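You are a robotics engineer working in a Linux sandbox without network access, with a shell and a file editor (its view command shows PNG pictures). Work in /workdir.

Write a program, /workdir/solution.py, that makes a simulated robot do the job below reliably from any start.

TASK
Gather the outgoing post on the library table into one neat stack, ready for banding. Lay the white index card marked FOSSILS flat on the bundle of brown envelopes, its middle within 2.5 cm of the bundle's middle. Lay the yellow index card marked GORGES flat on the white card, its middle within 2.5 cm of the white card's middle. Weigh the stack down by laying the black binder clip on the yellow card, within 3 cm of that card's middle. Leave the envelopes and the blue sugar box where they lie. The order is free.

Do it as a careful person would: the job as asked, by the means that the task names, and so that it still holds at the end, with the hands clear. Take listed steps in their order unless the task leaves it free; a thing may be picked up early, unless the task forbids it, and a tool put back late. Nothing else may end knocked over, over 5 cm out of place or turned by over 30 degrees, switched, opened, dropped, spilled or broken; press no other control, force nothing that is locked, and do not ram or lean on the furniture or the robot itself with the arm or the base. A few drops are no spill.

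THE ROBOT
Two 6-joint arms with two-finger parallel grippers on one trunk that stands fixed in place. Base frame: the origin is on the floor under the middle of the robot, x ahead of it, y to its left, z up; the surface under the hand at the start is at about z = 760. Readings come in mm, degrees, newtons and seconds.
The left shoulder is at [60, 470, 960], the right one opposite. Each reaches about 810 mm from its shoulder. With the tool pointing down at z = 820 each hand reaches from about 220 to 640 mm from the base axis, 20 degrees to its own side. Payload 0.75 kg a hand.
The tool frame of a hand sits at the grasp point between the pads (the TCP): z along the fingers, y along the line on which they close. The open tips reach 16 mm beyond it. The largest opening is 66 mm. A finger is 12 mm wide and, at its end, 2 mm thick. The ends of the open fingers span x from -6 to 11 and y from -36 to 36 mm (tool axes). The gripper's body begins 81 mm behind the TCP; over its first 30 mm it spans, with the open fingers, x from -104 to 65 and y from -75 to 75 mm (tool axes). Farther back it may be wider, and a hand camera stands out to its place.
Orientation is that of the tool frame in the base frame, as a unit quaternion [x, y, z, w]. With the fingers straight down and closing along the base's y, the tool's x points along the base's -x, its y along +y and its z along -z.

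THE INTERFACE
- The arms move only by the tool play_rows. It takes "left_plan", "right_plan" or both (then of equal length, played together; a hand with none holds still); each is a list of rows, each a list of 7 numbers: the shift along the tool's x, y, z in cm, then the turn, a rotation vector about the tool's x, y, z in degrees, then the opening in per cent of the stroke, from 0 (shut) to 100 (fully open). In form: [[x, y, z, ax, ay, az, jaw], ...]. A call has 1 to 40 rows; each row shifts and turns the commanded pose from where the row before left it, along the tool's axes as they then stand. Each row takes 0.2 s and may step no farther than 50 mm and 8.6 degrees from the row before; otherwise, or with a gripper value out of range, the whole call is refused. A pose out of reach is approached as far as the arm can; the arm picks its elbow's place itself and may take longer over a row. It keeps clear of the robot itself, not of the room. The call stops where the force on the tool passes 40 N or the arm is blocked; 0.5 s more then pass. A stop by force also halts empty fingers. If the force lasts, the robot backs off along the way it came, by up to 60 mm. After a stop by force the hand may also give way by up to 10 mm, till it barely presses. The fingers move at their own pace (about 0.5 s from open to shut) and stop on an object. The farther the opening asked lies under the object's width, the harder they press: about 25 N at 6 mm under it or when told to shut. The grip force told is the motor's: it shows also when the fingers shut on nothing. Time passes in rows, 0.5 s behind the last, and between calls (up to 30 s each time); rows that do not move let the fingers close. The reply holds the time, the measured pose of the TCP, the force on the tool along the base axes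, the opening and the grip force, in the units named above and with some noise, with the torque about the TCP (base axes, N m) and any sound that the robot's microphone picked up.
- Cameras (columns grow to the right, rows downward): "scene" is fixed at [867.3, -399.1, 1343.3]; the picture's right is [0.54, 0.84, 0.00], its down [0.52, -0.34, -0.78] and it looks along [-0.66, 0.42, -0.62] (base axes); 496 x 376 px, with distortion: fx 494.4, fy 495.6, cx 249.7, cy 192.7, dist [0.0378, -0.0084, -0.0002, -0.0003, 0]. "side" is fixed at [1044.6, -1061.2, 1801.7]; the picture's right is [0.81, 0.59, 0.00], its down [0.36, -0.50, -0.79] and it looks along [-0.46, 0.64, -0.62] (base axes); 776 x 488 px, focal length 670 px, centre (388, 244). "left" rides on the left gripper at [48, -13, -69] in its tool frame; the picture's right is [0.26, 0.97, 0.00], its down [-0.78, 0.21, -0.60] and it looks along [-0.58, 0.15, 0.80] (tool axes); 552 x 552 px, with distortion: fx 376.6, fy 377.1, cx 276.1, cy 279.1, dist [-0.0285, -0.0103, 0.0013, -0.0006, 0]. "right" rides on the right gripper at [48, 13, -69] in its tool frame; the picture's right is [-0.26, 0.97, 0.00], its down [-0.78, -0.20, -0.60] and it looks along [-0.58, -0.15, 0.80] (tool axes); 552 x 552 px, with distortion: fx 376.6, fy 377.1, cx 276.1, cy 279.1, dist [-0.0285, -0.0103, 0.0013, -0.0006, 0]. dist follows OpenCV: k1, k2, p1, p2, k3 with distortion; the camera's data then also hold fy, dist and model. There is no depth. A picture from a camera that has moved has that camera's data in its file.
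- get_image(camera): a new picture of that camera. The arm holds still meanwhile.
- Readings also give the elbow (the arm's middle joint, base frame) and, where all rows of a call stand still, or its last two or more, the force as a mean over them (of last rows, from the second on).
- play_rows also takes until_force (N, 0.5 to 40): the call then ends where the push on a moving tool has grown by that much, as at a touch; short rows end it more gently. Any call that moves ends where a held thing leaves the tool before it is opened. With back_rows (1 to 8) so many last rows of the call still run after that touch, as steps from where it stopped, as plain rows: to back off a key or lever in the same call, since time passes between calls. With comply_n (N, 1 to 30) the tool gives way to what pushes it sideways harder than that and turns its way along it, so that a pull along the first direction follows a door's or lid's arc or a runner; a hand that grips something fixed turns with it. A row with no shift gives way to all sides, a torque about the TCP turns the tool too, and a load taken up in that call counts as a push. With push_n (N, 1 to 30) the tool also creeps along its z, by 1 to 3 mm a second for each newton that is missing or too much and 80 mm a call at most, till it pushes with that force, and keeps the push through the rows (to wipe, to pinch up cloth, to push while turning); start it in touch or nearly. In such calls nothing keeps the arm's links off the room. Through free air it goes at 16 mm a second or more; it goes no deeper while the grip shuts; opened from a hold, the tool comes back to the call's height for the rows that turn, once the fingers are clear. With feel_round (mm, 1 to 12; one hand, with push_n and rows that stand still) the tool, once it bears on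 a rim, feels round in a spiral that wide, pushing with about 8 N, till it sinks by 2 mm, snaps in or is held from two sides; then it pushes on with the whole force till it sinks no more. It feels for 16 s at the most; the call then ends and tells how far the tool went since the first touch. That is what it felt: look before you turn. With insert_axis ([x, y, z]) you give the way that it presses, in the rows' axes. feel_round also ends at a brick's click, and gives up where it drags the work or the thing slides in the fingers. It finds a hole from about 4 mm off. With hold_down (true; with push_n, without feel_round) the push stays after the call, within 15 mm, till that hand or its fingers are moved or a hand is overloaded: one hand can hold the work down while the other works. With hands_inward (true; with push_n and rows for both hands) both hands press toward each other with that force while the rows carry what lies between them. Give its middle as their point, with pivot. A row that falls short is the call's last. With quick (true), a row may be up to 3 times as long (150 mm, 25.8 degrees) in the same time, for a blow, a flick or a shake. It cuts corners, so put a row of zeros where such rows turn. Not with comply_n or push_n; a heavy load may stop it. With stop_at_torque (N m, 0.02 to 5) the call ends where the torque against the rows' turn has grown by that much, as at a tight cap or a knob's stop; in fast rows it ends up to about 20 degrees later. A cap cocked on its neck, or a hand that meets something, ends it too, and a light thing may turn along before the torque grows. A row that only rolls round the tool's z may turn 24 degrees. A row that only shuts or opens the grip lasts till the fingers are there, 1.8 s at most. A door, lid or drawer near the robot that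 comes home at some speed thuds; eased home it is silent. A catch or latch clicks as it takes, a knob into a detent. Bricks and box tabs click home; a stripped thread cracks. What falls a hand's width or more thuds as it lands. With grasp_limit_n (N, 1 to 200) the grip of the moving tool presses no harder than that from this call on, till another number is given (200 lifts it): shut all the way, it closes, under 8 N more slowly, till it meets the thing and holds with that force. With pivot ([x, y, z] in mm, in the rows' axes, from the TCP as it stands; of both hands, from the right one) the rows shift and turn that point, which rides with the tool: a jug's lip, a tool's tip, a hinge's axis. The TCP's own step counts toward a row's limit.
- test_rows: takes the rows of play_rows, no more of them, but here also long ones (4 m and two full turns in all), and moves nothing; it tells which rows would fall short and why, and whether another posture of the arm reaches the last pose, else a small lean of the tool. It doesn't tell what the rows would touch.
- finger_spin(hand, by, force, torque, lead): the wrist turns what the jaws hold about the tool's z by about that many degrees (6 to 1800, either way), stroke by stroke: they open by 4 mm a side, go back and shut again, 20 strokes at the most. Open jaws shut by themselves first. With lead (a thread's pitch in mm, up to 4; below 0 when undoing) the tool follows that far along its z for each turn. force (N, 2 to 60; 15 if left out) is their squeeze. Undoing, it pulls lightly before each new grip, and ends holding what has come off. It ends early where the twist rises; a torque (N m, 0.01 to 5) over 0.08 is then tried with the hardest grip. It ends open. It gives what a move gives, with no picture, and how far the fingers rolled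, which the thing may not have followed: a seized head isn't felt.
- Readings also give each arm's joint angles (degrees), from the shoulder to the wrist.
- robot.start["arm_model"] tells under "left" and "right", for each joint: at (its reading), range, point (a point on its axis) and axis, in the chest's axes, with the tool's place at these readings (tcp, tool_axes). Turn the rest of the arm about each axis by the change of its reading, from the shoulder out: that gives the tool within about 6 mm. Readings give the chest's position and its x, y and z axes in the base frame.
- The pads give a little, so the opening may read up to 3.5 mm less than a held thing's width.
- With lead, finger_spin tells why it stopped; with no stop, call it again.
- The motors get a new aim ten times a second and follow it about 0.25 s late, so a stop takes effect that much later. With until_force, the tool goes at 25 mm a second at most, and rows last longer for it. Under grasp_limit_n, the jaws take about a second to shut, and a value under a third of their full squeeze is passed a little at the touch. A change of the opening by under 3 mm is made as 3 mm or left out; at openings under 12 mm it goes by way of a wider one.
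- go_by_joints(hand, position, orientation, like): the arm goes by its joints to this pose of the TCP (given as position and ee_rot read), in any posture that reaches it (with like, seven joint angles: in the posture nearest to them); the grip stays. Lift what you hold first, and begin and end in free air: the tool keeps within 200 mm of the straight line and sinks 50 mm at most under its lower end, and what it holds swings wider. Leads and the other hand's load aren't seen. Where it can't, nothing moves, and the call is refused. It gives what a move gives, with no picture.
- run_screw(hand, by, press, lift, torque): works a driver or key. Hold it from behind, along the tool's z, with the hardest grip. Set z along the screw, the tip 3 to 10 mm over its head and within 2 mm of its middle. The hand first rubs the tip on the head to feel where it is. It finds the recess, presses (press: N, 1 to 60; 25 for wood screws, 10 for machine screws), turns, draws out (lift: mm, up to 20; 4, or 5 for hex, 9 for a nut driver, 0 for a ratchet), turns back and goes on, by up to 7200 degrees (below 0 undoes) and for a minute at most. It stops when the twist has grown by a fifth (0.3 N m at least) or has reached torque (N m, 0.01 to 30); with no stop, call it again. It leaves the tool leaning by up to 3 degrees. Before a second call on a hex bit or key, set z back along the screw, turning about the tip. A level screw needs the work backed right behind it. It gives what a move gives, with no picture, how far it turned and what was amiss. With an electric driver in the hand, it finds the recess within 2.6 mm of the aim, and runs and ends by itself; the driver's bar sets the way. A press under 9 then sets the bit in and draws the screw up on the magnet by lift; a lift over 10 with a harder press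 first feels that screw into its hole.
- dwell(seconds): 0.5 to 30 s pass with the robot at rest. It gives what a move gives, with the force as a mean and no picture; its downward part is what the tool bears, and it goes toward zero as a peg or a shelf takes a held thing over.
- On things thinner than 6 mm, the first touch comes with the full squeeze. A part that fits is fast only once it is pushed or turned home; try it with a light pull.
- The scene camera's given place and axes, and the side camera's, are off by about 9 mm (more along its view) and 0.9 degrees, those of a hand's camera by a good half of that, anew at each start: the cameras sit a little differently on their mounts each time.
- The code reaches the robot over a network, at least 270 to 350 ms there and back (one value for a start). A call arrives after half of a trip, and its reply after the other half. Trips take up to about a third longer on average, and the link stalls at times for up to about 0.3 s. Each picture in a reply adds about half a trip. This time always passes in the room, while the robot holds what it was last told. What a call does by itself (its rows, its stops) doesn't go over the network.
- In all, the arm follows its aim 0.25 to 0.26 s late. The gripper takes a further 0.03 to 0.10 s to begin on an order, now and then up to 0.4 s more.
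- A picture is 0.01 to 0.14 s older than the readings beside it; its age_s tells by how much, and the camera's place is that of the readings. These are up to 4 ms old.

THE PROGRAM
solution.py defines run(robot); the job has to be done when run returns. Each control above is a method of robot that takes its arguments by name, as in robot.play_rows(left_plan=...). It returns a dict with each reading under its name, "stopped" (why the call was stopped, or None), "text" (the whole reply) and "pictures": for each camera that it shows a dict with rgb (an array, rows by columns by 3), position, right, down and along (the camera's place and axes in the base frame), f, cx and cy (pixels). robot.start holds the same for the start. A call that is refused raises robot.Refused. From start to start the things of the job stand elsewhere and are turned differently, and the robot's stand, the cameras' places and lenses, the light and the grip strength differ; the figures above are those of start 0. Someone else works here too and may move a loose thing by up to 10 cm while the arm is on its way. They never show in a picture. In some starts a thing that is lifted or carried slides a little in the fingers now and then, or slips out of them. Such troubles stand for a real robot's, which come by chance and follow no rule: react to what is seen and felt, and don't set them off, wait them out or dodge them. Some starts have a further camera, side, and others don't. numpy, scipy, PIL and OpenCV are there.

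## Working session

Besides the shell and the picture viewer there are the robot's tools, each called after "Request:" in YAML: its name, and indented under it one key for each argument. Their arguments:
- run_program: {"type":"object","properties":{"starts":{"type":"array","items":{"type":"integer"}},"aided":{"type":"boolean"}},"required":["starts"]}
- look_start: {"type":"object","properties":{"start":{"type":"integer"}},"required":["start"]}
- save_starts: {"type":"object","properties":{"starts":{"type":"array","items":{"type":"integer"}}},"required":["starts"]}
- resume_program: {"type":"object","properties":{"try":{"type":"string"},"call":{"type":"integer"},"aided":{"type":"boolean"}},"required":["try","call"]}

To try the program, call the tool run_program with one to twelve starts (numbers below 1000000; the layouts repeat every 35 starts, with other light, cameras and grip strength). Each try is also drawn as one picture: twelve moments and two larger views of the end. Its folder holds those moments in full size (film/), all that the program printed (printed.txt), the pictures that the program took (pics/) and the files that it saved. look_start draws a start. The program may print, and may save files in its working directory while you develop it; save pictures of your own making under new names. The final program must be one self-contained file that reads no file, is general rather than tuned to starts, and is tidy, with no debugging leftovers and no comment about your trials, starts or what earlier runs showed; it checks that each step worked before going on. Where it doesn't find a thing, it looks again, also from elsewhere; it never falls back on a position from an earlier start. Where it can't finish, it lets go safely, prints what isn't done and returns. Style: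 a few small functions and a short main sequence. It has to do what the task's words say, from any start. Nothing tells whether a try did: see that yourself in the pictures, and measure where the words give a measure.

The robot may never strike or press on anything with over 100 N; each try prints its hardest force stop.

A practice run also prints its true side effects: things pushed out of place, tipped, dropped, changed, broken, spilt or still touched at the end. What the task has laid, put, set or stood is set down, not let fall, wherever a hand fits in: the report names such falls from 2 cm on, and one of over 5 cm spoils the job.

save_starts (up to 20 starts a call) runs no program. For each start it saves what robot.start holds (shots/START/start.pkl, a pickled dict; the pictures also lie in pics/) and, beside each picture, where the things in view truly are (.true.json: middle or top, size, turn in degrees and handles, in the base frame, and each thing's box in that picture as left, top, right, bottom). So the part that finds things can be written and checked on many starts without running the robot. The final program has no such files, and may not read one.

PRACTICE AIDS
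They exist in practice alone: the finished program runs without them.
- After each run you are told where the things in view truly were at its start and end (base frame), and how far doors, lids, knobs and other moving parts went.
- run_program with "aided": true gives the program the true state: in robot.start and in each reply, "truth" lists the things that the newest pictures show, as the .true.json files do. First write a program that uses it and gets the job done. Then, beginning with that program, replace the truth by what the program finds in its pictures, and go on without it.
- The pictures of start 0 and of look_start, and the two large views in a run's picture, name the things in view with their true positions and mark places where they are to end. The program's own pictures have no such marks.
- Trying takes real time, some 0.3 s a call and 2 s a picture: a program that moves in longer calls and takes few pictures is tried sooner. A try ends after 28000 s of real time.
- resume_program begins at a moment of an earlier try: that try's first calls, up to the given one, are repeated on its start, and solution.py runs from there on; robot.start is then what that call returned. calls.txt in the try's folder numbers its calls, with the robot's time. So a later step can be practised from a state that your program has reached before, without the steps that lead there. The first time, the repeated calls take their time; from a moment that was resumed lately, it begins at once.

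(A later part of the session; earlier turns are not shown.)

```bash
cd /workdir/dev && ls; cat mk.sh; cat p1.py
```

```text
base.py
col.py
dbg.py
e1.py
e2.py
e3.py
e4.py
e5.py
e6.py
err.pkl
fing.pkl
lib1.py
main.py
mk.sh
p1.py
p2.py
p3.py
replay.py
sh.py
t1.py
t10.py
t11.py
t12.py
t13.py
t14.py
t15.py
t16.py
t17.py
t2.py
t3.py
t4.py
t5.py
t6.py
t7.py
t8.py
t9.py
tools.py
vis0.py
cd /workdir/dev; cat p1.py p2.py p3.py > main.py; if [ "$1" = final ]; then cp main.py ../solution.py; else cat main.py dbg.py > ../solution.py; fi; wc -l main.py
"""Stacks two index cards and a binder clip on a bundle of envelopes.

Lengths are in mm, angles in degrees, poses are 4 x 4 matrices. A thing's frame
lies in the middle of its top face, with x along its length.
"""
from itertools import product

import cv2
import numpy as np
from numpy.linalg import inv, norm, solve
from scipy import ndimage
from scipy.spatial.transform import Rotation

TABLE = 760
HANDS = ('right', 'left')
CARDS = ('white', 'yellow')
SIZE = {'white': (127, 76, 0), 'yellow': (127, 76, 0), 'bundle': (222, 112, 0),
        'box': (112, 170, 54), 'clip': (32, 19, 17)}
HEIGHT = {'white': 55.5, 'yellow': 55.5, 'bundle': 14, 'box': 54, 'clip': 17}
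EDGE_NOISE = {'box': 8, 'clip': 5}
FINGERTIP = np.array([[12.9, 42.5, -4.3], [9.15, 33, 15.7], [-1.25, 33, 15.7], [-7.7, 34.6, -4.3]])


# ---------------------------------------------------------------- geometry

def pose(x=0, y=0, z=0, rx=0, ry=0, rz=0):
    """The pose with this position and rotation vector."""
    T = np.eye(4)
    T[:3, :3] = cv2.Rodrigues(np.radians([rx, ry, rz]))[0]
    T[:3, 3] = x, y, z
    return T


def parts(T):
    """The position and rotation vector of a pose."""
    return np.r_[T[:3, 3], Rotation.from_matrix(T[:3, :3]).as_rotvec(degrees=True)]


def apply(T, points):
    return np.asarray(points, float) @ T[:3, :3].T + T[:3, 3]


def corners(name):
    length, width, height = SIZE[name]
    return np.array(list(product((-length / 2, length / 2), (-width / 2, width / 2), (-height, 0.0))))


def jacobian(function, x):
    value = function(x)
    return np.array([(function(x + 0.01 * axis) - value) / 0.01 for axis in np.eye(len(x))]).T


def side(hand):
    return 1 if hand == 'right' else -1


TOOL_AHEAD = pose(ry=90)


def forward(q, hand):
    """The tool's pose at the six joint angles q. The left arm mirrors the right one."""
    mirror = np.diag([1, side(hand), 1, 1])
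    return (mirror @ pose(60, -470, 960, rz=q[0]) @ pose(ry=q[1] - 78.69) @ pose(305.9, ry=q[2] - 11.31)
            @ pose(300, rx=q[3]) @ pose(ry=q[4]) @ pose(200, rx=q[5]) @ TOOL_AHEAD @ mirror)


def inverse(T, hand, bend):
    """Joint angles for a tool pose, the wrist bent to the side 'bend'; NaN where out of reach."""
    mirror = np.diag([1, side(hand), 1, 1])
    T = mirror @ T @ mirror
    wrist = T[:3, 3] - 200 * T[:3, 2] - [60, -470, 960]
    reach, upper, lower = norm(wrist), 305.9, 300
    if not 10 < reach < upper + lower:
        return np.full(6, np.nan)
    turn = np.degrees(np.arctan2(wrist[1], wrist[0]))
    rise = np.degrees(np.arcsin(wrist[2] / reach))
    up = rise + np.degrees(np.arccos((upper ** 2 + reach ** 2 - lower ** 2) / (2 * upper * reach)))
    down = rise - np.degrees(np.arccos((lower ** 2 + reach ** 2 - upper ** 2) / (2 * lower * reach)))
    W = inv(pose(rz=turn) @ pose(ry=-down)) @ T @ inv(TOOL_AHEAD)
    wrist_angles = np.degrees([np.arctan2(bend * W[1, 0], -bend * W[2, 0]), bend * np.arccos(np.clip(W[0, 0], -1, 1)),
                               np.arctan2(bend * W[0, 1], bend * W[0, 2])])
    return np.r_[turn, 78.69 - up, 11.31 + up - down, wrist_angles]


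# ---------------------------------------------------------------- pictures

class View:
    """A picture, with a map for each thing: 1 its colour, 0 something that may cover it, -1 elsewhere."""

    def __init__(self, picture):
        self.rgb = picture['rgb'].astype(np.float32)
        self.focal = np.array([picture['f'], picture.get('fy', picture['f'])])
        self.centre = np.array([picture['cx'], picture['cy']])
        self.dist = picture.get('dist', np.zeros(5))
        r, g, b = cv2.GaussianBlur(self.rgb, (0, 0), 0.7).transpose(2, 0, 1)
        wood = np.median(np.r_[r[(r > 1.8 * b) & (r > 1.4 * g) & (r > 50)], 120])
        bright = np.maximum(r, np.maximum(g, b)) + 1
        colourful = 1 - np.minimum(r, np.minimum(g, b)) / bright
        hue = (g - b) / np.maximum(r - b, 8)
        white = (colourful < 0.2) & (bright > 140)
        yellow = (hue > 0.74) & (colourful > 0.18) & (g > 110) & (r > 0.85 * g)
        brown = (hue > 0.5) & (hue < 0.74) & (colourful > 0.3) & (colourful < 0.65) & (bright > 70)
        pale = r - b < 0.3 * wood
        dark = pale & (bright < 0.8 * wood) & (b < np.maximum(1.25 * r, r + 12)) & ~white
        blobs = ndimage.label(ndimage.binary_opening(dark, iterations=2, border_value=1))[0]
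        arm = np.isin(blobs, np.r_[blobs[[0, -1]].ravel(), blobs[:, [0, -1]].ravel()]) & (blobs > 0)
        cover = ndimage.binary_dilation(arm, iterations=2)
        masks = {'white': (white, cover | yellow), 'yellow': (yellow, cover), 'fingers': (dark, False),
                 'bundle': (brown, cover | white | yellow), 'clip': (dark & ~cover, cover | pale),
                 'box': (pale & ~white & ~cover, cover | white | yellow)}
        self.maps = {name: np.where(own, 1, np.where(hidden, 0, -1)).astype(np.float32)
                     for name, (own, hidden) in masks.items()}

    def project(self, points):
        """Pixels of points that are given in the camera's frame."""
        x, y = np.moveaxis(points[..., :2] / np.maximum(points[..., 2:], 1), -1, 0)
        k1, k2, p1, p2, _ = self.dist
        r = np.minimum(x * x + y * y, 2)
        gain = 1 + k1 * r + k2 * r * r
        bent = [x * gain + 2 * p1 * x * y + p2 * (r + 2 * x * x), y * gain + 2 * p2 * x * y + p1 * (r + 2 * y * y)]
        return np.clip(np.stack(bent, -1) * self.focal + self.centre, -1e4, 1e4)

    def sample(self, image, pixels):
        return cv2.remap(image, pixels.astype(np.float32), None, cv2.INTER_LINEAR)

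    def search(self, name, guess, radius):
        """Slides and turns a thing's silhouette in the plane of the guess; gives the best score and pose."""
        cell = np.sqrt(SIZE[name][0] * SIZE[name][1]) / 24 + 0.5
        half = int(0.75 * max(SIZE[name]) / cell) + 8
        steps = cell * np.arange(-int(radius / cell) - half, int(radius / cell) + half + 1)
        x, y = np.meshgrid(steps, steps)
        evidence = self.sample(self.maps[name], self.project(apply(guess, np.dstack([x, y, 0 * x]))))
        distance = np.hypot(x, y) / radius
        penalty = np.where(distance > 1, 9, 0.05 * distance)
        eye = inv(guess)[:3, 3]
        best = -np.inf, guess
        for yaw in range(-90, 90, 5):
            points = apply(pose(rz=yaw), corners(name))
            shadow = (points[:, :2] - points[:, 2:] * eye[:2] / max(eye[2], 0.3 * norm(eye))) / cell + half
            inside = np.zeros((2 * half + 1,) * 2, np.float32)
            cv2.fillConvexPoly(inside, cv2.convexHull(np.int32(16 * shadow)), 1, shift=4)
            ring = cv2.dilate(inside, np.ones((7, 7))) - inside
            score = cv2.filter2D(evidence, -1, inside / inside.sum() - ring / ring.sum()) - penalty - abs(yaw) / 4000
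            at = np.unravel_index(score.argmax(), score.shape)
            if score[at] > best[0]:
                best = score[at], guess @ pose(x[at], y[at], rz=yaw)
        return best

    def outline(self, name, T):
        """Points along the silhouette of a thing at pose T, and its direction at each."""
        points, directions = [], []
        for body in (FINGERTIP, FINGERTIP * [1, -1, 1]) if name == 'fingers' else (corners(name),):
            hull = body[cv2.convexHull(np.float32(self.project(apply(T, body))), returnPoints=False).ravel()]
            for a, b in zip(hull, np.roll(hull, -1, 0)):
                points.append(np.linspace(a, b, 24)[2:-2])
                directions.append(np.tile((b - a) / norm(b - a), (20, 1)))
        return np.vstack(points), np.vstack(directions)

    def edges(self, name, T, reach):
        """Outline points that have an edge within reach (pixels), with that edge's place and normal."""
        points, directions = self.outline(name, T)
        pixels = self.project(apply(T, points))
        normals = (self.project(apply(T, points + directions)) - pixels)[:, ::-1] * [1, -1]
        normals /= norm(normals, axis=1, keepdims=True) + 1e-9
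        offsets = np.arange(-reach - 6, reach + 6.1, 0.5)
        rays = pixels[:, None] + offsets[:, None] * normals[:, None]
        drop = ndimage.correlate1d(self.sample(self.maps[name], rays), np.r_[[0.1] * 10, 0, [-0.1] * 10])
        at = (drop - 0.004 * abs(offsets))[:, 12:-12].argmax(1) + 12
        each = np.arange(len(at))
        colours = self.sample(self.rgb, rays)[each[:, None], at[:, None] + np.arange(-7, 8)]
        outside = colours[:, -3:].mean(1, keepdims=True)
        contrast = colours[:, :3].mean(1, keepdims=True) - outside
        share = np.clip(((colours - outside) * contrast).sum(2) / ((contrast ** 2).sum(2) + 1e-6), 0, 1)
        pixels += (offsets[at] + (share.sum(1) - 7.5) / 2)[:, None] * normals
        found = drop[each, at] > 1.25
        return points[found], pixels[found], normals[found], len(points)

    def align(self, name, T, spread):
        """Fits a pose to the edges. Gives it, the matched share of the outline, and the weighted edge errors."""
        x = np.zeros(6)
        for reach in (40, 24, 12, 6, 3)[2 if name == 'clip' else 0:]:
            points, pixels, normals, count = self.edges(name, T @ pose(*x), reach)

            def errors(x):
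                return ((self.project(apply(T @ pose(*x), points)) - pixels) * normals).sum(1)

            for _ in range(5):
                scale = max(reach / 6, 1)
                weights = 1 / np.hypot(errors(x), scale) / EDGE_NOISE.get(name, 2)
                J, e = jacobian(errors, x) * weights[:, None], errors(x) * weights
                x = x - solve(J.T @ J + inv(spread), J.T @ e + solve(spread, x))
        good = abs(errors(x)) < 2
        return T @ pose(*x), good.sum() / count, lambda T2: (errors(parts(inv(T) @ T2)) * weights)[good]


# ---------------------------------------------------------------- world model

JOINT_ERROR = 1.5, 0.8, 0.9, 4, 2, 1
POSTURE_ERROR = 1.5, 1.5, 1.5, 0.4, 0.4, 0.4
LYING = 40, 40, 0.5, 0.2, 0.2, 20
HELD = 8, 8, 1, 1.5, 1.5, 6


class World:
    """A Kalman filter over the poses of the things, the cameras and the arms' reading errors."""

    def __init__(self, robot):
        self.robot, self.reading = robot, robot.start
        self.frames, self.slots, self.x, self.P = {}, {}, np.zeros(0), np.zeros((0, 0))
        pictures = robot.start['pictures']
        self.fixed = [camera for camera in pictures if camera not in HANDS]
        for hand in HANDS:
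            self.put(hand + ' joints', None, JOINT_ERROR)
            self.put(hand + ' tool', None, (2, 2, 2, 1, 1, 1))
            self.put(hand + ' posture', None, POSTURE_ERROR)
        for camera, picture in pictures.items():
            T = pose(*picture['position'])
            T[:3, :3] = Rotation.from_matrix(np.c_[picture['right'], picture['down'], picture['along']]).as_matrix()
            if camera in HANDS:
                self.put(camera, inv(self.read(camera)) @ T, (4, 4, 6, 0.4, 0.4, 0.4), camera)
            else:
                self.put(camera, T, (8, 8, 15, 0.9, 0.9, 0.9))

    def put(self, name, T, sigma, hand=None):
        """Starts an estimate afresh: at pose T in the base frame, or in the frame of the hand that bears it."""
        if name not in self.slots:
            self.slots[name] = slice(len(self.x), len(self.x) + 6)
            self.x, self.P = np.pad(self.x, (0, 6)), np.pad(self.P, (0, 6))
        self.frames[name] = T, hand
        self.fade(name, 0, sigma)

    def fade(self, name, keep, sigma):
        slot = self.slots[name]
        self.x[slot] *= keep
        self.P[slot] *= keep
        self.P[:, slot] *= keep
        self.P[slot, slot] += (1 - keep ** 2) * np.diag(np.square(sigma))

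    def joints(self, hand):
        return np.delete(self.reading[hand + '_joint angles'], 2)

    def read(self, hand):
        turn = Rotation.from_quat(self.reading[hand + '_ee_rot']).as_rotvec(degrees=True)
        return pose(*self.reading[hand + '_position'], *turn)

    def tool_error(self, hand, x):
        return pose(*(x[self.slots[hand + ' tool']] + x[self.slots[hand + ' posture']]))

    def tool(self, hand, x=None):
        """Where the tool truly is."""
        x, q = self.x if x is None else x, self.joints(hand)
        shift = forward(q + x[self.slots[hand + ' joints']], hand) @ inv(forward(q, hand))
        return shift @ self.read(hand) @ self.tool_error(hand, x)

    def joints_for(self, T, hand, bend):
        """The joint readings at which the tool truly is at T."""
        return inverse(T @ inv(self.tool_error(hand, self.x)), hand, bend) - self.x[self.slots[hand + ' joints']]

    def where(self, name, x=None):
        x = self.x if x is None else x
        T, hand = self.frames[name]
        T = T @ pose(*x[self.slots[name]])
        return self.tool(hand, x) @ T if hand else T

    def lies(self, name, base):
        """Whether a thing rests on top of another."""
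        if name not in self.frames or base not in self.frames or self.frames[name][1]:
            return False
        x, y, z = (inv(self.where(base)) @ self.where(name))[:3, 3]
        return abs(x) < SIZE[base][0] / 2 and abs(y) < SIZE[base][1] / 2 and -3 < z < 25

    def relative(self, camera, name, x):
        thing = self.tool(camera, x) if name == 'fingers' else self.where(name, x)
        return inv(self.where(camera, x)) @ thing

    def fused(self, camera, name, errors):
        """The state and covariance after a measurement, and how surprising that was."""
        x = self.x
        for _ in range(2):
            H = jacobian(lambda x: errors(self.relative(camera, name, x)), x)
            miss = errors(self.relative(camera, name, x)) + H @ (self.x - x)
            S = H @ self.P @ H.T + np.eye(len(miss))
            gain = solve(S, H @ self.P).T
            x = self.x - gain @ miss
        return x, self.P - gain @ S @ gain.T, miss @ solve(S, miss)

    def observe(self, view, camera, name, radius=130):
        """Looks for a thing near where it was. Gives the share of its outline that was seen."""
        guess = self.relative(camera, name, self.x)
        H = jacobian(lambda x: parts(inv(guess) @ self.relative(camera, name, x)), self.x)
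        spread = H @ self.P @ H.T + np.diag([100, 100, 1, 0.1, 0.1, 25])
        eye = inv(guess)[:3, 3]
        if name != 'fingers':
            score, guess = view.search(name, guess, radius)
            if score < 0.7 or eye[2] < 0.2 * norm(eye):
                return 0
        seen, share, errors = view.align(name, guess, spread)
        if share < 0.25:
            return 0
        x, P, surprise = self.fused(camera, name, errors)
        if surprise - errors(seen) @ errors(seen) > 40 and name != 'fingers':
            if share < 0.5 or score < 1:
                return 0
            dx, dy, _, _, _, yaw = parts(inv(self.relative(camera, name, self.x)) @ seen)
            T, hand = self.frames[name]
            self.put(name, T @ pose(*self.x[self.slots[name]]) @ pose(dx, dy, rz=yaw), HELD if hand else LYING, hand)
            x, P, _ = self.fused(camera, name, errors)
        self.x, self.P = x, P
        return share

    def views(self, cameras):
        return {camera: View(self.robot.get_image(camera=camera)['pictures'][camera]) for camera in cameras}

    def look(self, views, names):
        """Updates these things from the views. Gives those that were seen."""
        return {name for camera, view in views.items() for name in names
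                if name in self.frames and self.observe(view, camera, name)}

    def locate(self, views, name, centre, radius, height=None):
        """Searches all the views for a thing that lies flat within a radius; tells whether it was found."""
        guess = pose(*centre[:2], TABLE + (height or HEIGHT[name]))
        found = [(*view.search(name, inv(self.where(camera)) @ guess, radius), camera) for camera, view in views.items()]
        score, T, camera = max(found, key=lambda candidate: candidate[0])
        if score < (0.7 if name == 'box' else 1.1):
            return False
        self.put(name, self.where(camera) @ T, LYING)
        return bool(self.look({camera: views[camera], **views}, [name])) or name == 'box'

    def update(self, reading):
        """Takes new readings. What was learnt about one posture holds less for another."""
        before = {hand: self.joints(hand) for hand in HANDS}
        self.reading = reading
        for hand in HANDS:
            self.fade(hand + ' posture', np.exp(-norm(self.joints(hand) - before[hand]) / 60), POSTURE_ERROR)
```

```bash
cd /workdir/dev && cat p2.py p3.py dbg.py
```

```text
# ---------------------------------------------------------------- room and reach

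JOINT_RANGE = np.array([[-170, -99, 12, -168, -99, -168], [170, 66, 168, 168, 120, 168]])
PAD = pose(4, 0, 15.7)
STROKE = 0.66


def lattice(low, high):
    return np.array(list(product(*(np.linspace(a, b, int((b - a) / 18) + 2) for a, b in zip(low, high)))))


GRIPPER_BODY = np.vstack([lattice((-25, -75, -111), (25, 75, -81)), lattice((-104, -23, -128), (-55, 23, -81)),
                          lattice((40, -30, -111), (65, 30, -65)), lattice((-30, -30, -230), (30, 30, -111))])
FINGER = np.vstack([np.linspace((tip_x, tip_y, 16), (root_x, root_y, -70), 12)
                    for (tip_x, root_x), (tip_y, root_y) in product([(-2, -25), (4, 0), (10, 25)], [(0, 0), (3, 30)])])


def obstacles(world, but=None):
    """Blocks to keep off, as (pose of the top's middle, length, width). The table's far side counts as cluttered."""
    blocks = [(pose(z=TABLE - 7), 1e4, 1e4), (pose(z=834), 360, 1150)]
    blocks += [(world.where(name), *SIZE[name][:2]) for name in ('box', 'bundle') if name in world.frames]
    if len(blocks) == 4:
        box = facing(world.where('box'))
        beyond = max(0, (inv(box) @ world.where('bundle'))[0, 3])
        blocks += [(box @ pose(beyond + 1090, 0, 50), 2000, 1e4), (box @ pose(beyond + 1330, 0, 400), 2000, 1e4)]
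    return blocks + [(world.where(name), *SIZE[name][:2]) for name in CARDS if name != but and world.lies(name, 'box')]


def facing(T):
    """The same rectangle, with its x pointing away from the robot."""
    return T if T[:2, 0] @ (T[:2, 3] - [60, np.clip(T[1, 3], -470, 470)]) > 0 else T @ pose(rz=180)


def clearance(blocks, T, jaw, load=np.zeros((0, 3))):
    """How far the gripper at pose T, and the points of its load, stay from the blocks."""
    finger = FINGER + [0, jaw * STROKE / 2, 0]
    points = apply(T, np.vstack([GRIPPER_BODY, finger, finger * [1, -1, 1], load]))
    margin = 10 * (np.arange(len(points)) < len(GRIPPER_BODY))
    least = np.inf
    for top, length, width in blocks:
        local = apply(inv(top), points)
        outside = np.c_[abs(local[:, :2]) - [length / 2, width / 2], local[:, 2]]
        least = min(least, (norm(np.maximum(outside, 0), axis=1) + np.minimum(outside.max(1), 0) - margin).min())
    return least


def pointing(heading, pitch=0, roll=0):
    """The tool turned to a heading, pitched down from level and rolled."""
    return pose(rz=heading) @ pose(ry=pitch) @ TOOL_AHEAD @ pose(rz=roll)


def between(A, B, mm, degrees):
    step = parts(inv(A) @ B)
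    count = int(np.ceil(max(norm(step[:3]) / mm, norm(step[3:]) / degrees, 1)))
    return [A @ pose(*step * k / count) for k in range(1, count + 1)]


# ---------------------------------------------------------------- arms

class Stuck(Exception):
    """A step could not be done."""


class Arm:
    def __init__(self, world, hand):
        self.world, self.hand, self.aim, self.jaw = world, hand, world.read(hand), 100

    def now(self):
        return self.world.tool(self.hand)

    def gap(self):
        return self.world.reading[self.hand + '_finger_gap']

    def posture(self, steps, margin=2, but=None):
        """The wrist's bend with which the arm can follow (pose, jaw) steps clear of the room, or None."""
        for bend in (-1, 1) if abs(steps[0][0][2, 1]) > 0.7 else (1,):
            q = np.array([self.world.joints_for(T, self.hand, bend) for T, _ in steps])
            if ((q > JOINT_RANGE[0]) & (q < JOINT_RANGE[1])).all() and (abs(q[:, 4]) > 14).all() \
                    and np.ptp(q, axis=0).max() < 90:
                blocks = obstacles(self.world, but)
                return bend if all(clearance(blocks, T, jaw) > margin for T, jaw in steps) else None
        return None

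    def lag(self, lag, q, motion):
        """Friction and weight leave each joint behind its aim by an amount that depends on the way it last went."""
        rising = np.minimum(lag, [-0.1, 0.4, -0.1, -0.1, -0.2, -0.1])
        falling = np.maximum(lag, [0.1, max(1.5 + 0.026 * q[1], 0.6), 0.6, 0.1, 0.3, 0.1])
        return np.where(motion > 0.12, rising, np.where(motion < -0.12, falling, lag))

    def move(self, steps, mm=30, wait=0):
        """Goes straight through (pose, jaw) steps, at most mm a row."""
        bend = np.sign(self.world.joints(self.hand)[4])
        at, turned = self.now(), inverse(self.world.read(self.hand), self.hand, bend)
        lag, rows = np.nan_to_num(turned - inverse(self.aim, self.hand, bend)), []
        for goal, jaw in steps:
            path = between(at, goal, mm, 6)
            for at, self.jaw in zip(path, np.linspace(self.jaw, jaw, len(path) + 1)[1:]):
                q = self.world.joints_for(at, self.hand, bend)
                if np.isnan(q).any():
                    continue
                lag, turned = self.lag(lag, q, q - turned), np.where(abs(q - turned) > 0.12, q, turned)
                for aim in between(self.aim, forward(q - lag, self.hand), 48, 8.4):
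                    rows.append([*(parts(inv(self.aim) @ aim) / [10, 10, 10, 1, 1, 1]).tolist(), float(self.jaw)])
                    self.aim = aim
        self.play(rows + [[0] * 6 + [float(self.jaw)]] * wait)

    def play(self, rows):
        for first in range(0, len(rows), 40):
            self.world.update(self.world.robot.play_rows(**{self.hand + '_plan': rows[first:first + 40]}))
            if self.world.reading['stopped']:
                self.aim = self.world.read(self.hand)
                return

    def reach(self, goal, jaw=None, mm=15):
        """Goes to a pose in free air and takes out what the joints lag."""
        for _ in range(3):
            self.move([(goal, self.jaw if jaw is None else jaw)], mm)
            if norm(parts(inv(goal) @ self.now()) * [1, 1, 1, 2, 2, 2]) < 2.5:
                break

    def grip(self, jaw):
        self.jaw = jaw
        self.play([[0] * 6 + [jaw]] * 2)

    def travel(self, goal, bend, load=np.zeros((0, 3))):
        """Rises as far as needed, swings by the joints to above the goal, and comes down to it."""
        blocks, start = obstacles(self.world), self.now()
        routes = []
        for rise, over in sorted(product(range(0, 241, 40), repeat=2), key=sum):
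            a = self.world.joints_for(pose(z=rise) @ start, self.hand, np.sign(self.world.joints(self.hand)[4]))
            b = self.world.joints_for(pose(z=over) @ goal, self.hand, bend)
            if all(((q > JOINT_RANGE[0] - 4) & (q < JOINT_RANGE[1] + 4)).all() for q in (a, b)):
                offset = self.world.x[self.world.slots[self.hand + ' joints']]
                room = min(clearance(blocks, forward(q + offset, self.hand), self.jaw, load) for q in np.linspace(a, b, 14))
                routes.append((room, rise, over, b))
                if room > 28:
                    break
        room, rise, over, q = max(routes, key=lambda route: route[0], default=(0, 0, 0, None))
        if room < 5:
            raise Stuck(f'the {self.hand} arm has no free way')
        if rise:
            self.move([(pose(z=rise) @ start, self.jaw)])
        self.aim = forward(q - self.lag(np.zeros(6), q, q - self.world.joints(self.hand)), self.hand)
        self.world.update(self.world.robot.go_by_joints(
            hand=self.hand, position=self.aim[:3, 3].tolist(), like=np.insert(q, 2, 0).tolist(),
            orientation=Rotation.from_matrix(self.aim[:3, :3]).as_quat().tolist()))
        if over:
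            self.move([(goal, self.jaw)])

    def watch(self, target):
        """Stands aside, with the hand's camera on the target."""
        spot = np.array([300, -400 * side(self.hand), 1080])
        x, y, z = target[:3] - spot
        goal = pose(*spot) @ pointing(np.degrees(np.arctan2(y, x)), np.degrees(np.arctan2(-z, np.hypot(x, y))) + 18)
        if norm(parts(inv(goal) @ self.now())) > 60:
            self.travel(goal, 1)


# ---------------------------------------------------------------- cards

GRIP_DEPTH = 11


def up(z, T):
    return pose(z=z) @ T


def card_grip(hand, skew, aside):
    """The shut tool in a card's frame, holding the card's near end by its faces."""
    flip = side(hand)
    return pose(GRIP_DEPTH - 63.5, flip * aside, -0.75) @ pointing(flip * skew, 0, flip * 90) @ inv(PAD)


def under_card(card, grip, rise, tilt, jaw, bank=0):
    """The step at which the lower fingertip props a card up by 'rise' degrees about its far edge."""
    flip = np.sign(grip[2, 1])
    tip = pose(63.5, ry=rise) @ pose(-63.5) @ grip @ PAD
    turn = pose(ry=tilt) @ pose(rx=-flip * bank) @ grip
    turn[:3, 3] = tip[:3, 3]
    return card @ turn @ inv(PAD) @ pose(y=flip * jaw * STROKE / 2), jaw


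def scoop_steps(card, grip, tilt):
    """A place to look from, ready, under the overhang, then closing while the near end is raised."""
    bank = max(0, 30 * abs(grip[1, 2]) - 12)
    under = under_card(card, grip, -9, tilt, 100, bank)[0]
    ready = card @ pose(-22, -15 * grip[1, 2], 10) @ inv(card) @ under
    closing = (0, tilt, 90, bank), (11, tilt / 2 + 11, 55, bank / 2), (22, 22, 16)
    return [(up(50, ready @ pose(z=-25)), 100), (ready, 100), (under, 100)] + [under_card(card, grip, *c) for c in closing]


def lay_steps(card, grip, tilt):
    """The far edge down, the near end lowered on the opening jaws, then the finger drawn out."""
    lowering = (tilt, tilt, 0), (tilt, tilt, 15), (0.6 * tilt, tilt + 5, 55), (5.5, tilt + 10, 100)
    steps = [under_card(card, grip, *step) for step in lowering]
    out = pose(*-18 * card[:3, 0]) @ steps[-1][0]
    return steps + [(out, 100), (up(30, out @ pose(z=-40)), 100)]


def lay_pose(world, name, base, turn):
    return world.where(base) @ pose(z=2, rz=turn) @ pose(-7)


def plan_lay(arm, name, base, grip, turns):
    for turn, tilt in product(turns, (30, 45)):
        steps = lay_steps(lay_pose(arm.world, name, base, turn), grip, tilt)
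        bend = arm.posture(steps + [(up(50, steps[0][0]), 0)], 2, name)
        if bend:
            return turn, tilt, bend
    return None


def plan_card(arms, name, base):
    """The arm and the grip with which a card can be taken and then laid most squarely on its base."""
    options = product(arms, range(20, 56, 5), (0, 14), range(-90, 90, 5))
    for arm, skew, aside, askew in sorted(
            options, key=lambda o: 15 * (o[0].hand == 'left') + abs(o[1] - 34) / 3 + o[2] / 5 + abs(o[3])):
        grip = card_grip(arm.hand, skew, aside)
        for tilt in (24, 34, 44) if plan_lay(arm, name, base, grip, (askew, askew + 180)) else ():
            steps = scoop_steps(facing(arm.world.where(name)), grip, tilt)
            bend = arm.posture(steps + [(up(40, steps[-1][0]), 0)], -2, name)
            if bend:
                return arm, grip, tilt, bend
    raise Stuck(f'no arm can take the {name} card and lay it')


def take_card(world, arms, name, base):
    """Scoops a card off the box by its overhanging end. Gives the arm that holds it, or None."""
    arm, grip, tilt, bend = plan_card(arms, name, base)
    other(arms, arm).watch(world.where('bundle')[:3, 3])
    planned = facing(world.where(name))
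    arm.travel(scoop_steps(planned, grip, tilt)[0][0], bend)
    for height in (0, None):
        if name not in world.look(world.views([arm.hand]), ['bundle', 'box', *CARDS][::-1]):
            return None
        card = facing(world.where(name))
        if norm(parts(inv(planned) @ card)) > 25:
            return None
        steps = scoop_steps(card, grip, tilt)
        if height == 0:
            arm.reach(steps[1][0])
    arm.reach(steps[2][0], mm=8)
    arm.move(steps[3:], 8)
    arm.grip(0)
    arm.move([(up(40, arm.now()), 0)], 10)
    if arm.gap() < 0.3:
        arm.grip(100)
        return None
    world.put(name, inv(grip), HELD, arm.hand)
    return arm


def lay_card(world, arms, arm, name, base):
    """Carries the held card over its base and lays it there."""
    cameras = world.fixed + [other(arms, arm).hand]
    turns = sorted(range(-180, 180, 5), key=lambda turn: abs((turn + 90) % 180 - 90))
    turn, tilt, bend = plan_lay(arm, name, base, inv(world.where(name)) @ arm.now(), turns)

    def steps():
        return lay_steps(lay_pose(world, name, base, turn), inv(world.where(name)) @ arm.now(), tilt)

    arm.travel(up(50, steps()[0][0]), bend, apply(inv(arm.now()) @ world.where(name), corners(name)))
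    for height in (15, 0):
        world.look(world.views(cameras), dict.fromkeys(['bundle', base, name]))
        arm.reach(up(height, steps()[0][0]), mm=10)
    way = steps()
    arm.grip(15)
    arm.move(way[2:4], 7)
    arm.move(way[4:5], 6)
    world.put(name, lay_pose(world, name, base, turn), LYING)
    arm.move([way[5], (up(40, way[5][0]), 100)], 15)
    world.look(world.views([arm.hand, 'scene']), dict.fromkeys(['bundle', name, base]))


# ---------------------------------------------------------------- clip

def clip_grip(flip, lean, rock):
    """The tool in the clip's frame: across the body's ends, leaning about the closing line and rocked across it."""
    return pose(z=-12 + abs(rock) / 6, rz=flip) @ pose(ry=rock) @ pose(rx=lean) @ pointing(90, 90) @ inv(PAD)


def approach(T, jaw):
    return [(T @ pose(z=-75), jaw), (T @ pose(z=-30), jaw), (T, jaw)]


def plan_set(arm, grip, target):
    for turn in sorted(range(-180, 180, 15), key=abs):
        place = target @ pose(rz=turn)
        if arm.posture(approach(place @ grip, 70), 0):
            return place
    return None


def plan_clip(arms, target):
    world = arms[0].world
    options = product(arms, (0, 180), range(-45, 46, 15), (0, -8, 8, -14, 14), (100, 75, 64), (7, 2))
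    for arm, flip, lean, rock, jaw, margin in sorted(options, key=lambda o: abs(o[2]) + 4 * abs(o[3]) - o[4] + 20 * (o[0].hand == 'left') - 12 * o[5]):
        grip = clip_grip(flip, lean, rock)
        if arm.posture(approach(world.where('clip') @ grip, jaw), margin) and plan_set(arm, clip_grip(flip, lean, 0), target) is not None:
            return arm, grip, clip_grip(flip, lean, 0), jaw
    raise Stuck('no arm can take the clip and set it down')


def move_clip(world, arms):
    target = world.where('yellow') @ pose(z=17)
    arm, grip, held, jaw = plan_clip(arms, target)
    other(arms, arm).watch(world.where('bundle')[:3, 3])
    planned = world.where('clip')
    arm.travel(approach(planned @ grip, jaw)[0][0], 1)
    for step in (1, 2):
        world.fade('clip', 1, LYING)
        if 'clip' not in world.look(world.views([arm.hand]), ['bundle', 'box', 'clip']):
            return
        if norm(parts(inv(planned) @ world.where('clip'))) > 20:
            return
        arm.reach(*approach(world.where('clip') @ grip, jaw)[step], mm=10)
    arm.grip(0)
    arm.move([(up(70, arm.now()), 0)], 15)
    if not 26 < arm.gap() < 36:
        arm.grip(100)
        return
    place = plan_set(arm, held, target)
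    turn = inv(target) @ place
    arm.travel(approach(place @ held, 0)[0][0], 1)
    world.look(world.views(['scene', arm.hand]), ['bundle', 'yellow'])
    place = world.where('yellow') @ pose(z=17) @ turn
    arm.reach(up(12, place @ held))
    arm.move([(up(-2, place @ held), 0)], 5)
    arm.grip(70)
    arm.move([(arm.now() @ pose(z=-40), 70), (arm.now() @ pose(z=-100), 100)], 15)
    world.put('clip', place, LYING)
    world.look(world.views([arm.hand, 'scene']), ['bundle', 'yellow', 'clip'])


# ---------------------------------------------------------------- the job

def other(arms, arm):
    return arms[1 - arms.index(arm)]


def offset(world, name, base):
    return norm((world.where(name) - world.where(base))[:2, 3])


def run(robot):
    world = World(robot)
    arms = [Arm(world, hand) for hand in HANDS]
    views = {camera: View(picture) for camera, picture in robot.start['pictures'].items()}
    for hand in HANDS:
        world.observe(views[hand], hand, 'fingers')
    world.locate(views, 'yellow', (400, -200), 900)
    for name, radius in (('white', 200), ('bundle', 450), ('box', 120)):
        world.locate(views, name, world.where('yellow')[:3, 3], radius)
    for name, base in (('white', 'bundle'), ('yellow', 'white')):
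        for _ in range(3):
            arm = take_card(world, arms, name, base)
            if arm:
                lay_card(world, arms, arm, name, base)
                break
            world.look(world.views(world.fixed), ['bundle', 'box', *CARDS])
    views = world.views(world.fixed + list(HANDS))
    world.locate(views, 'box', world.where('box')[:3, 3], 120)
    world.locate(views, 'clip', (facing(world.where('box')) @ pose(-130, -50))[:3, 3], 250)
    for _ in range(3):
        move_clip(world, arms)
        if offset(world, 'clip', 'yellow') < 30:
            break


# ---------------------------------------------------------------- DEBUG
import pickle, time
np.set_printoptions(suppress=True, linewidth=220, precision=1)
import builtins
DBG=open('dbg.txt','w')
def dprint(*a): builtins.print(*a,file=DBG,flush=True)
LOG=[]; TRUTH={}; W=[]
def _yaw(T): return np.degrees(np.arctan2(T[1,0],T[0,0]))
def _f(T): return '(%.0f,%.0f,%.0f;%.0f)'%(*T[:3,3],_yaw(T))
class Spy:
    def __init__(s,robot): s.r=robot; s.start=robot.start; s.Refused=robot.Refused; s.seen={}; s.note(robot.start); LOG.append(('start',{},robot.start))
    def note(s,r):
        for th in r.get('truth') or []:
            if th['name'] in('index card','binder clip','bundle of envelopes','sugar box'):
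                k=(th['name'],tuple(np.round(np.array(th['centre'])/2)),round(th['yaw']/2))
                if k not in s.seen:
                    s.seen[k]=1; dprint('      TRUE',th['name'],np.array(th['centre']).astype(int),int(th['yaw']),'tilt',th.get('tilt'))
    def __getattr__(s,n):
        def f(**kw):
            r=getattr(s.r,n)(**kw); LOG.append((n,kw,r)); s.note(r)
            if r.get('stopped'): dprint('   STOPPED',len(LOG)-1,r['stopped'])
            for line in r.get('text','').splitlines():
                if not line.startswith(('left_','right_','left joints','right joints','time_s','chest')) and n!='get_image' and line.strip(): dprint('   TEXT',len(LOG)-1,line[:160])
            return r
        return f
_observe=World.observe
def observe(s,view,camera,name,*a,**k):
    before=None if name=='fingers' else s.where(name); fr=s.frames.get(name); sh=_observe(s,view,camera,name,*a,**k)
    OBS.append(f'{camera[:2]}.{name[:2]}{min(9,int(sh*10))}'+('!' if s.frames.get(name) is not fr else ''))
    return sh
OBS=[]; World.observe=observe
_look=World.look
def look(s,views,names):
    b={h:s.tool(h) for h in HANDS}; OBS.clear(); r=_look(s,views,names)
    dprint(f'  look#{len(LOG)-1}',' '.join(OBS),'|',' '.join(n[:2]+_f(s.where(n)) for n in names if n in s.frames),'| dTCP',*[h[0]+str((s.tool(h)-b[h])[:3,3]) for h in HANDS if norm((s.tool(h)-b[h])[:3,3])>1.5])
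    return r
World.look=look
def _wrap(cls,name,fmt):
    g=getattr(cls,name)
    def f(s,*a,**k):
        r=g(s,*a,**k); dprint(f'  {name}#{len(LOG)-1}',s.hand,fmt(s,*a)); return r
    setattr(cls,name,f)
_e=lambda s,G,*a:f'{s.now()[:3,3]} err{parts(inv(pose(*G[:3,3]))@s.now()@inv(G)@pose(*G[:3,3]))} q{s.world.joints(s.hand).astype(int)}'
_wrap(Arm,'travel',_e); _wrap(Arm,'reach',_e); _wrap(Arm,'grip',lambda s,j:f'{j} gap {s.gap()} at {s.now()[:3,3]}')
_run=run
def run(robot):
    try: _run(Spy(robot))
    finally: pickle.dump(LOG,open('log.pkl','wb')); dprint('cpu',round(time.process_time()))
```

View /workdir/start0/pics/000_scene.png

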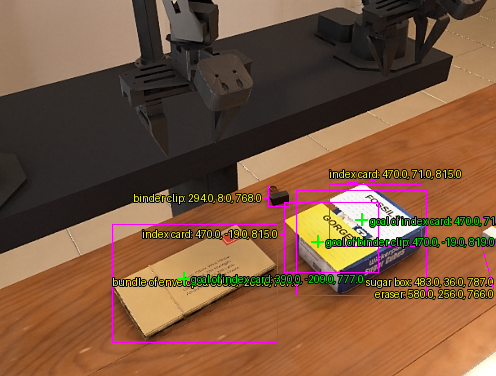

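```bash
cd /workdir; ls runs; cat runs/009_start1/dbg.txt | cut -c1-220; cat dev/replay.py dev/t15.py dev/tools.py dev/sh.py
```

```text
003_start0
004_start0
005_start0
005_start5
006_start1
007_start1
007_start14
007_start4
008_start0
009_start1
010_start0
010_start13
010_start2
010_start25
010_start3
010_start4
010_start7
010_start9
import sys,pickle,glob,os
def load(run,s):
    return pickle.load(open(glob.glob(f'/workdir/runs/{int(run):03d}_start{s}')[0]+'/log.pkl','rb'))
class End(Exception): pass
class Replay:
    Refused=End
    def __init__(s,L): s.L=L; s.i=0; s.start=L[0][2]
    def __getattr__(s,n):
        def f(**kw):
            s.i+=1
            if s.i>=len(s.L) or s.L[s.i][0]!=n: raise End(n,kw)
            return s.L[s.i][2]
        return f
import sys,time
from tools import *
exec(open('p1.py').read()+open('p2.py').read()+open('p3.py').read())
np.set_printoptions(suppress=True,linewidth=200,precision=1)
from t12 import truth,R
for i in (list(map(int,sys.argv[1:])) or range(35)):
    r=R(); r.start=start(i); w=World(r); t=truth(i); t0=time.time()
    for k,T in t.items(): w.put(k,T,LYING)
    arms=[Arm(w,h) for h in HANDS]; out=f'{i:2d} '
    turns = sorted(range(-180, 180, 5), key=lambda turn: abs((turn + 90) % 180 - 90))
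    try:
        for n,b in (('white','bundle'),('yellow','white')):
            a,g,tilt,bend=plan_card(arms,n,b); turn,t2,b2=plan_lay(a,n,b,g,turns)
            st=lay_steps(lay_pose(w,n,b,turn),g,t2); T=st[0][0]
            out+=f'{a.hand[0]} skew {np.degrees(np.arctan2(g[1,2],g[0,2])):.0f} {(g@PAD)[1,3]:.0f} t{tilt} b{bend} turn {turn} t{t2} b{b2} head {np.degrees(np.arctan2(T[1,2],T[0,2])):.0f} q{np.round(w.joints_for(T,a.hand,b2)).astype(int)} | '
            w.put(n,lay_pose(w,n,b,turn),LYING)
        a,g,h,j=plan_clip(arms,w.where('yellow')@pose(z=17)); out+=f'{a.hand[0]} z{g[:3,2]} {j} {clearance(obstacles(w)[1:],w.where("clip")@g,j):.0f}'
    except Stuck as e: out+=str(e)
    print(out,f'{time.time()-t0:.1f}s')
import numpy as np, cv2, json, pickle, os, glob
from PIL import Image
IDS=sorted(int(d) for d in os.listdir('/workdir/shots'))
def start(i): return pickle.load(open(f'/workdir/shots/{i}/start.pkl','rb'))
def things(i):
    T={}
    for f in glob.glob(f'/workdir/shots/{i}/pics/*.true.json'):
        for th in json.load(open(f))['things']: T[(th['name'],tuple(th['centre']))]=th
    out={}
    cards=sorted([t for t in T.values() if t['name']=='index card'],key=lambda t:t['centre'][1])
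    out['yellow'],out['white']=cards
    for t in T.values():
        for k,n in dict(bundle='bundle of envelopes',clip='binder clip',box='sugar box').items():
            if t['name']==n: out[k]=t
    if 'box' not in out:
        a=np.radians(cards[0]['yaw']); c=np.array(cards[0]['centre'])+[13*np.cos(a)-55*np.sin(a),13*np.sin(a)+55*np.cos(a),-28]
        out['box']=dict(centre=list(c),yaw=cards[0]['yaw']-90,size=[170,112,54])
    return out
def loadpic(path):
    d=json.load(open(path[:-4]+'.json'))
    d={k:(np.array(v) if isinstance(v,list) else v) for k,v in d.items()}
    d['rgb']=np.array(Image.open(path).convert('RGB'))
    return d
def proj(p,P):
    Q=(np.asarray(P,float)-p['position'])@np.c_[p['right'],p['down'],p['along']]
    x,y=Q[...,0]/Q[...,2],Q[...,1]/Q[...,2]
    k1,k2,p1,p2,_=p.get('dist',[0]*5); r=x*x+y*y; g=1+k1*r+k2*r*r
    return np.stack([p['f']*(x*g+2*p1*x*y+p2*(r+2*x*x))+p['cx'],p.get('fy',p['f'])*(y*g+p1*(r+2*y*y)+2*p2*x*y)+p['cy']],-1)
def sheet(ims,cols,path,scale=1):
    h=max(i.shape[0] for i in ims); w=max(i.shape[1] for i in ims)
    M=np.zeros((h*((len(ims)+cols-1)//cols),w*cols,3),np.uint8)
    for j,i in enumerate(ims):
        if i.ndim==2: i=np.dstack([i]*3)
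        M[j//cols*h:j//cols*h+i.shape[0],j%cols*w:j%cols*w+i.shape[1]]=i
    if scale!=1: M=cv2.resize(M,None,fx=scale,fy=scale,interpolation=cv2.INTER_AREA if scale<1 else cv2.INTER_CUBIC)
    Image.fromarray(M).save(path)
import sys; from tools import *
d=glob.glob(f'/workdir/runs/{int(sys.argv[1]):03d}_*')[0]; cols=int(sys.argv[2]); sc=float(sys.argv[3])
ims=[]
for n in sys.argv[4:]:
    for f in sorted(glob.glob(f'{d}/pics/{n}*.png')):
        im=np.array(Image.open(f).convert('RGB'))
        if im.shape[1]>560: im=im[:,112:664].copy()
        cv2.putText(im,os.path.basename(f)[:-4],(5,18),0,.6,(0,255,0),2); ims.append(im)
sheet(ims,cols,'/tmp/a.png',sc)cat: runs/009_start1/dbg.txt: No such file or directory
```

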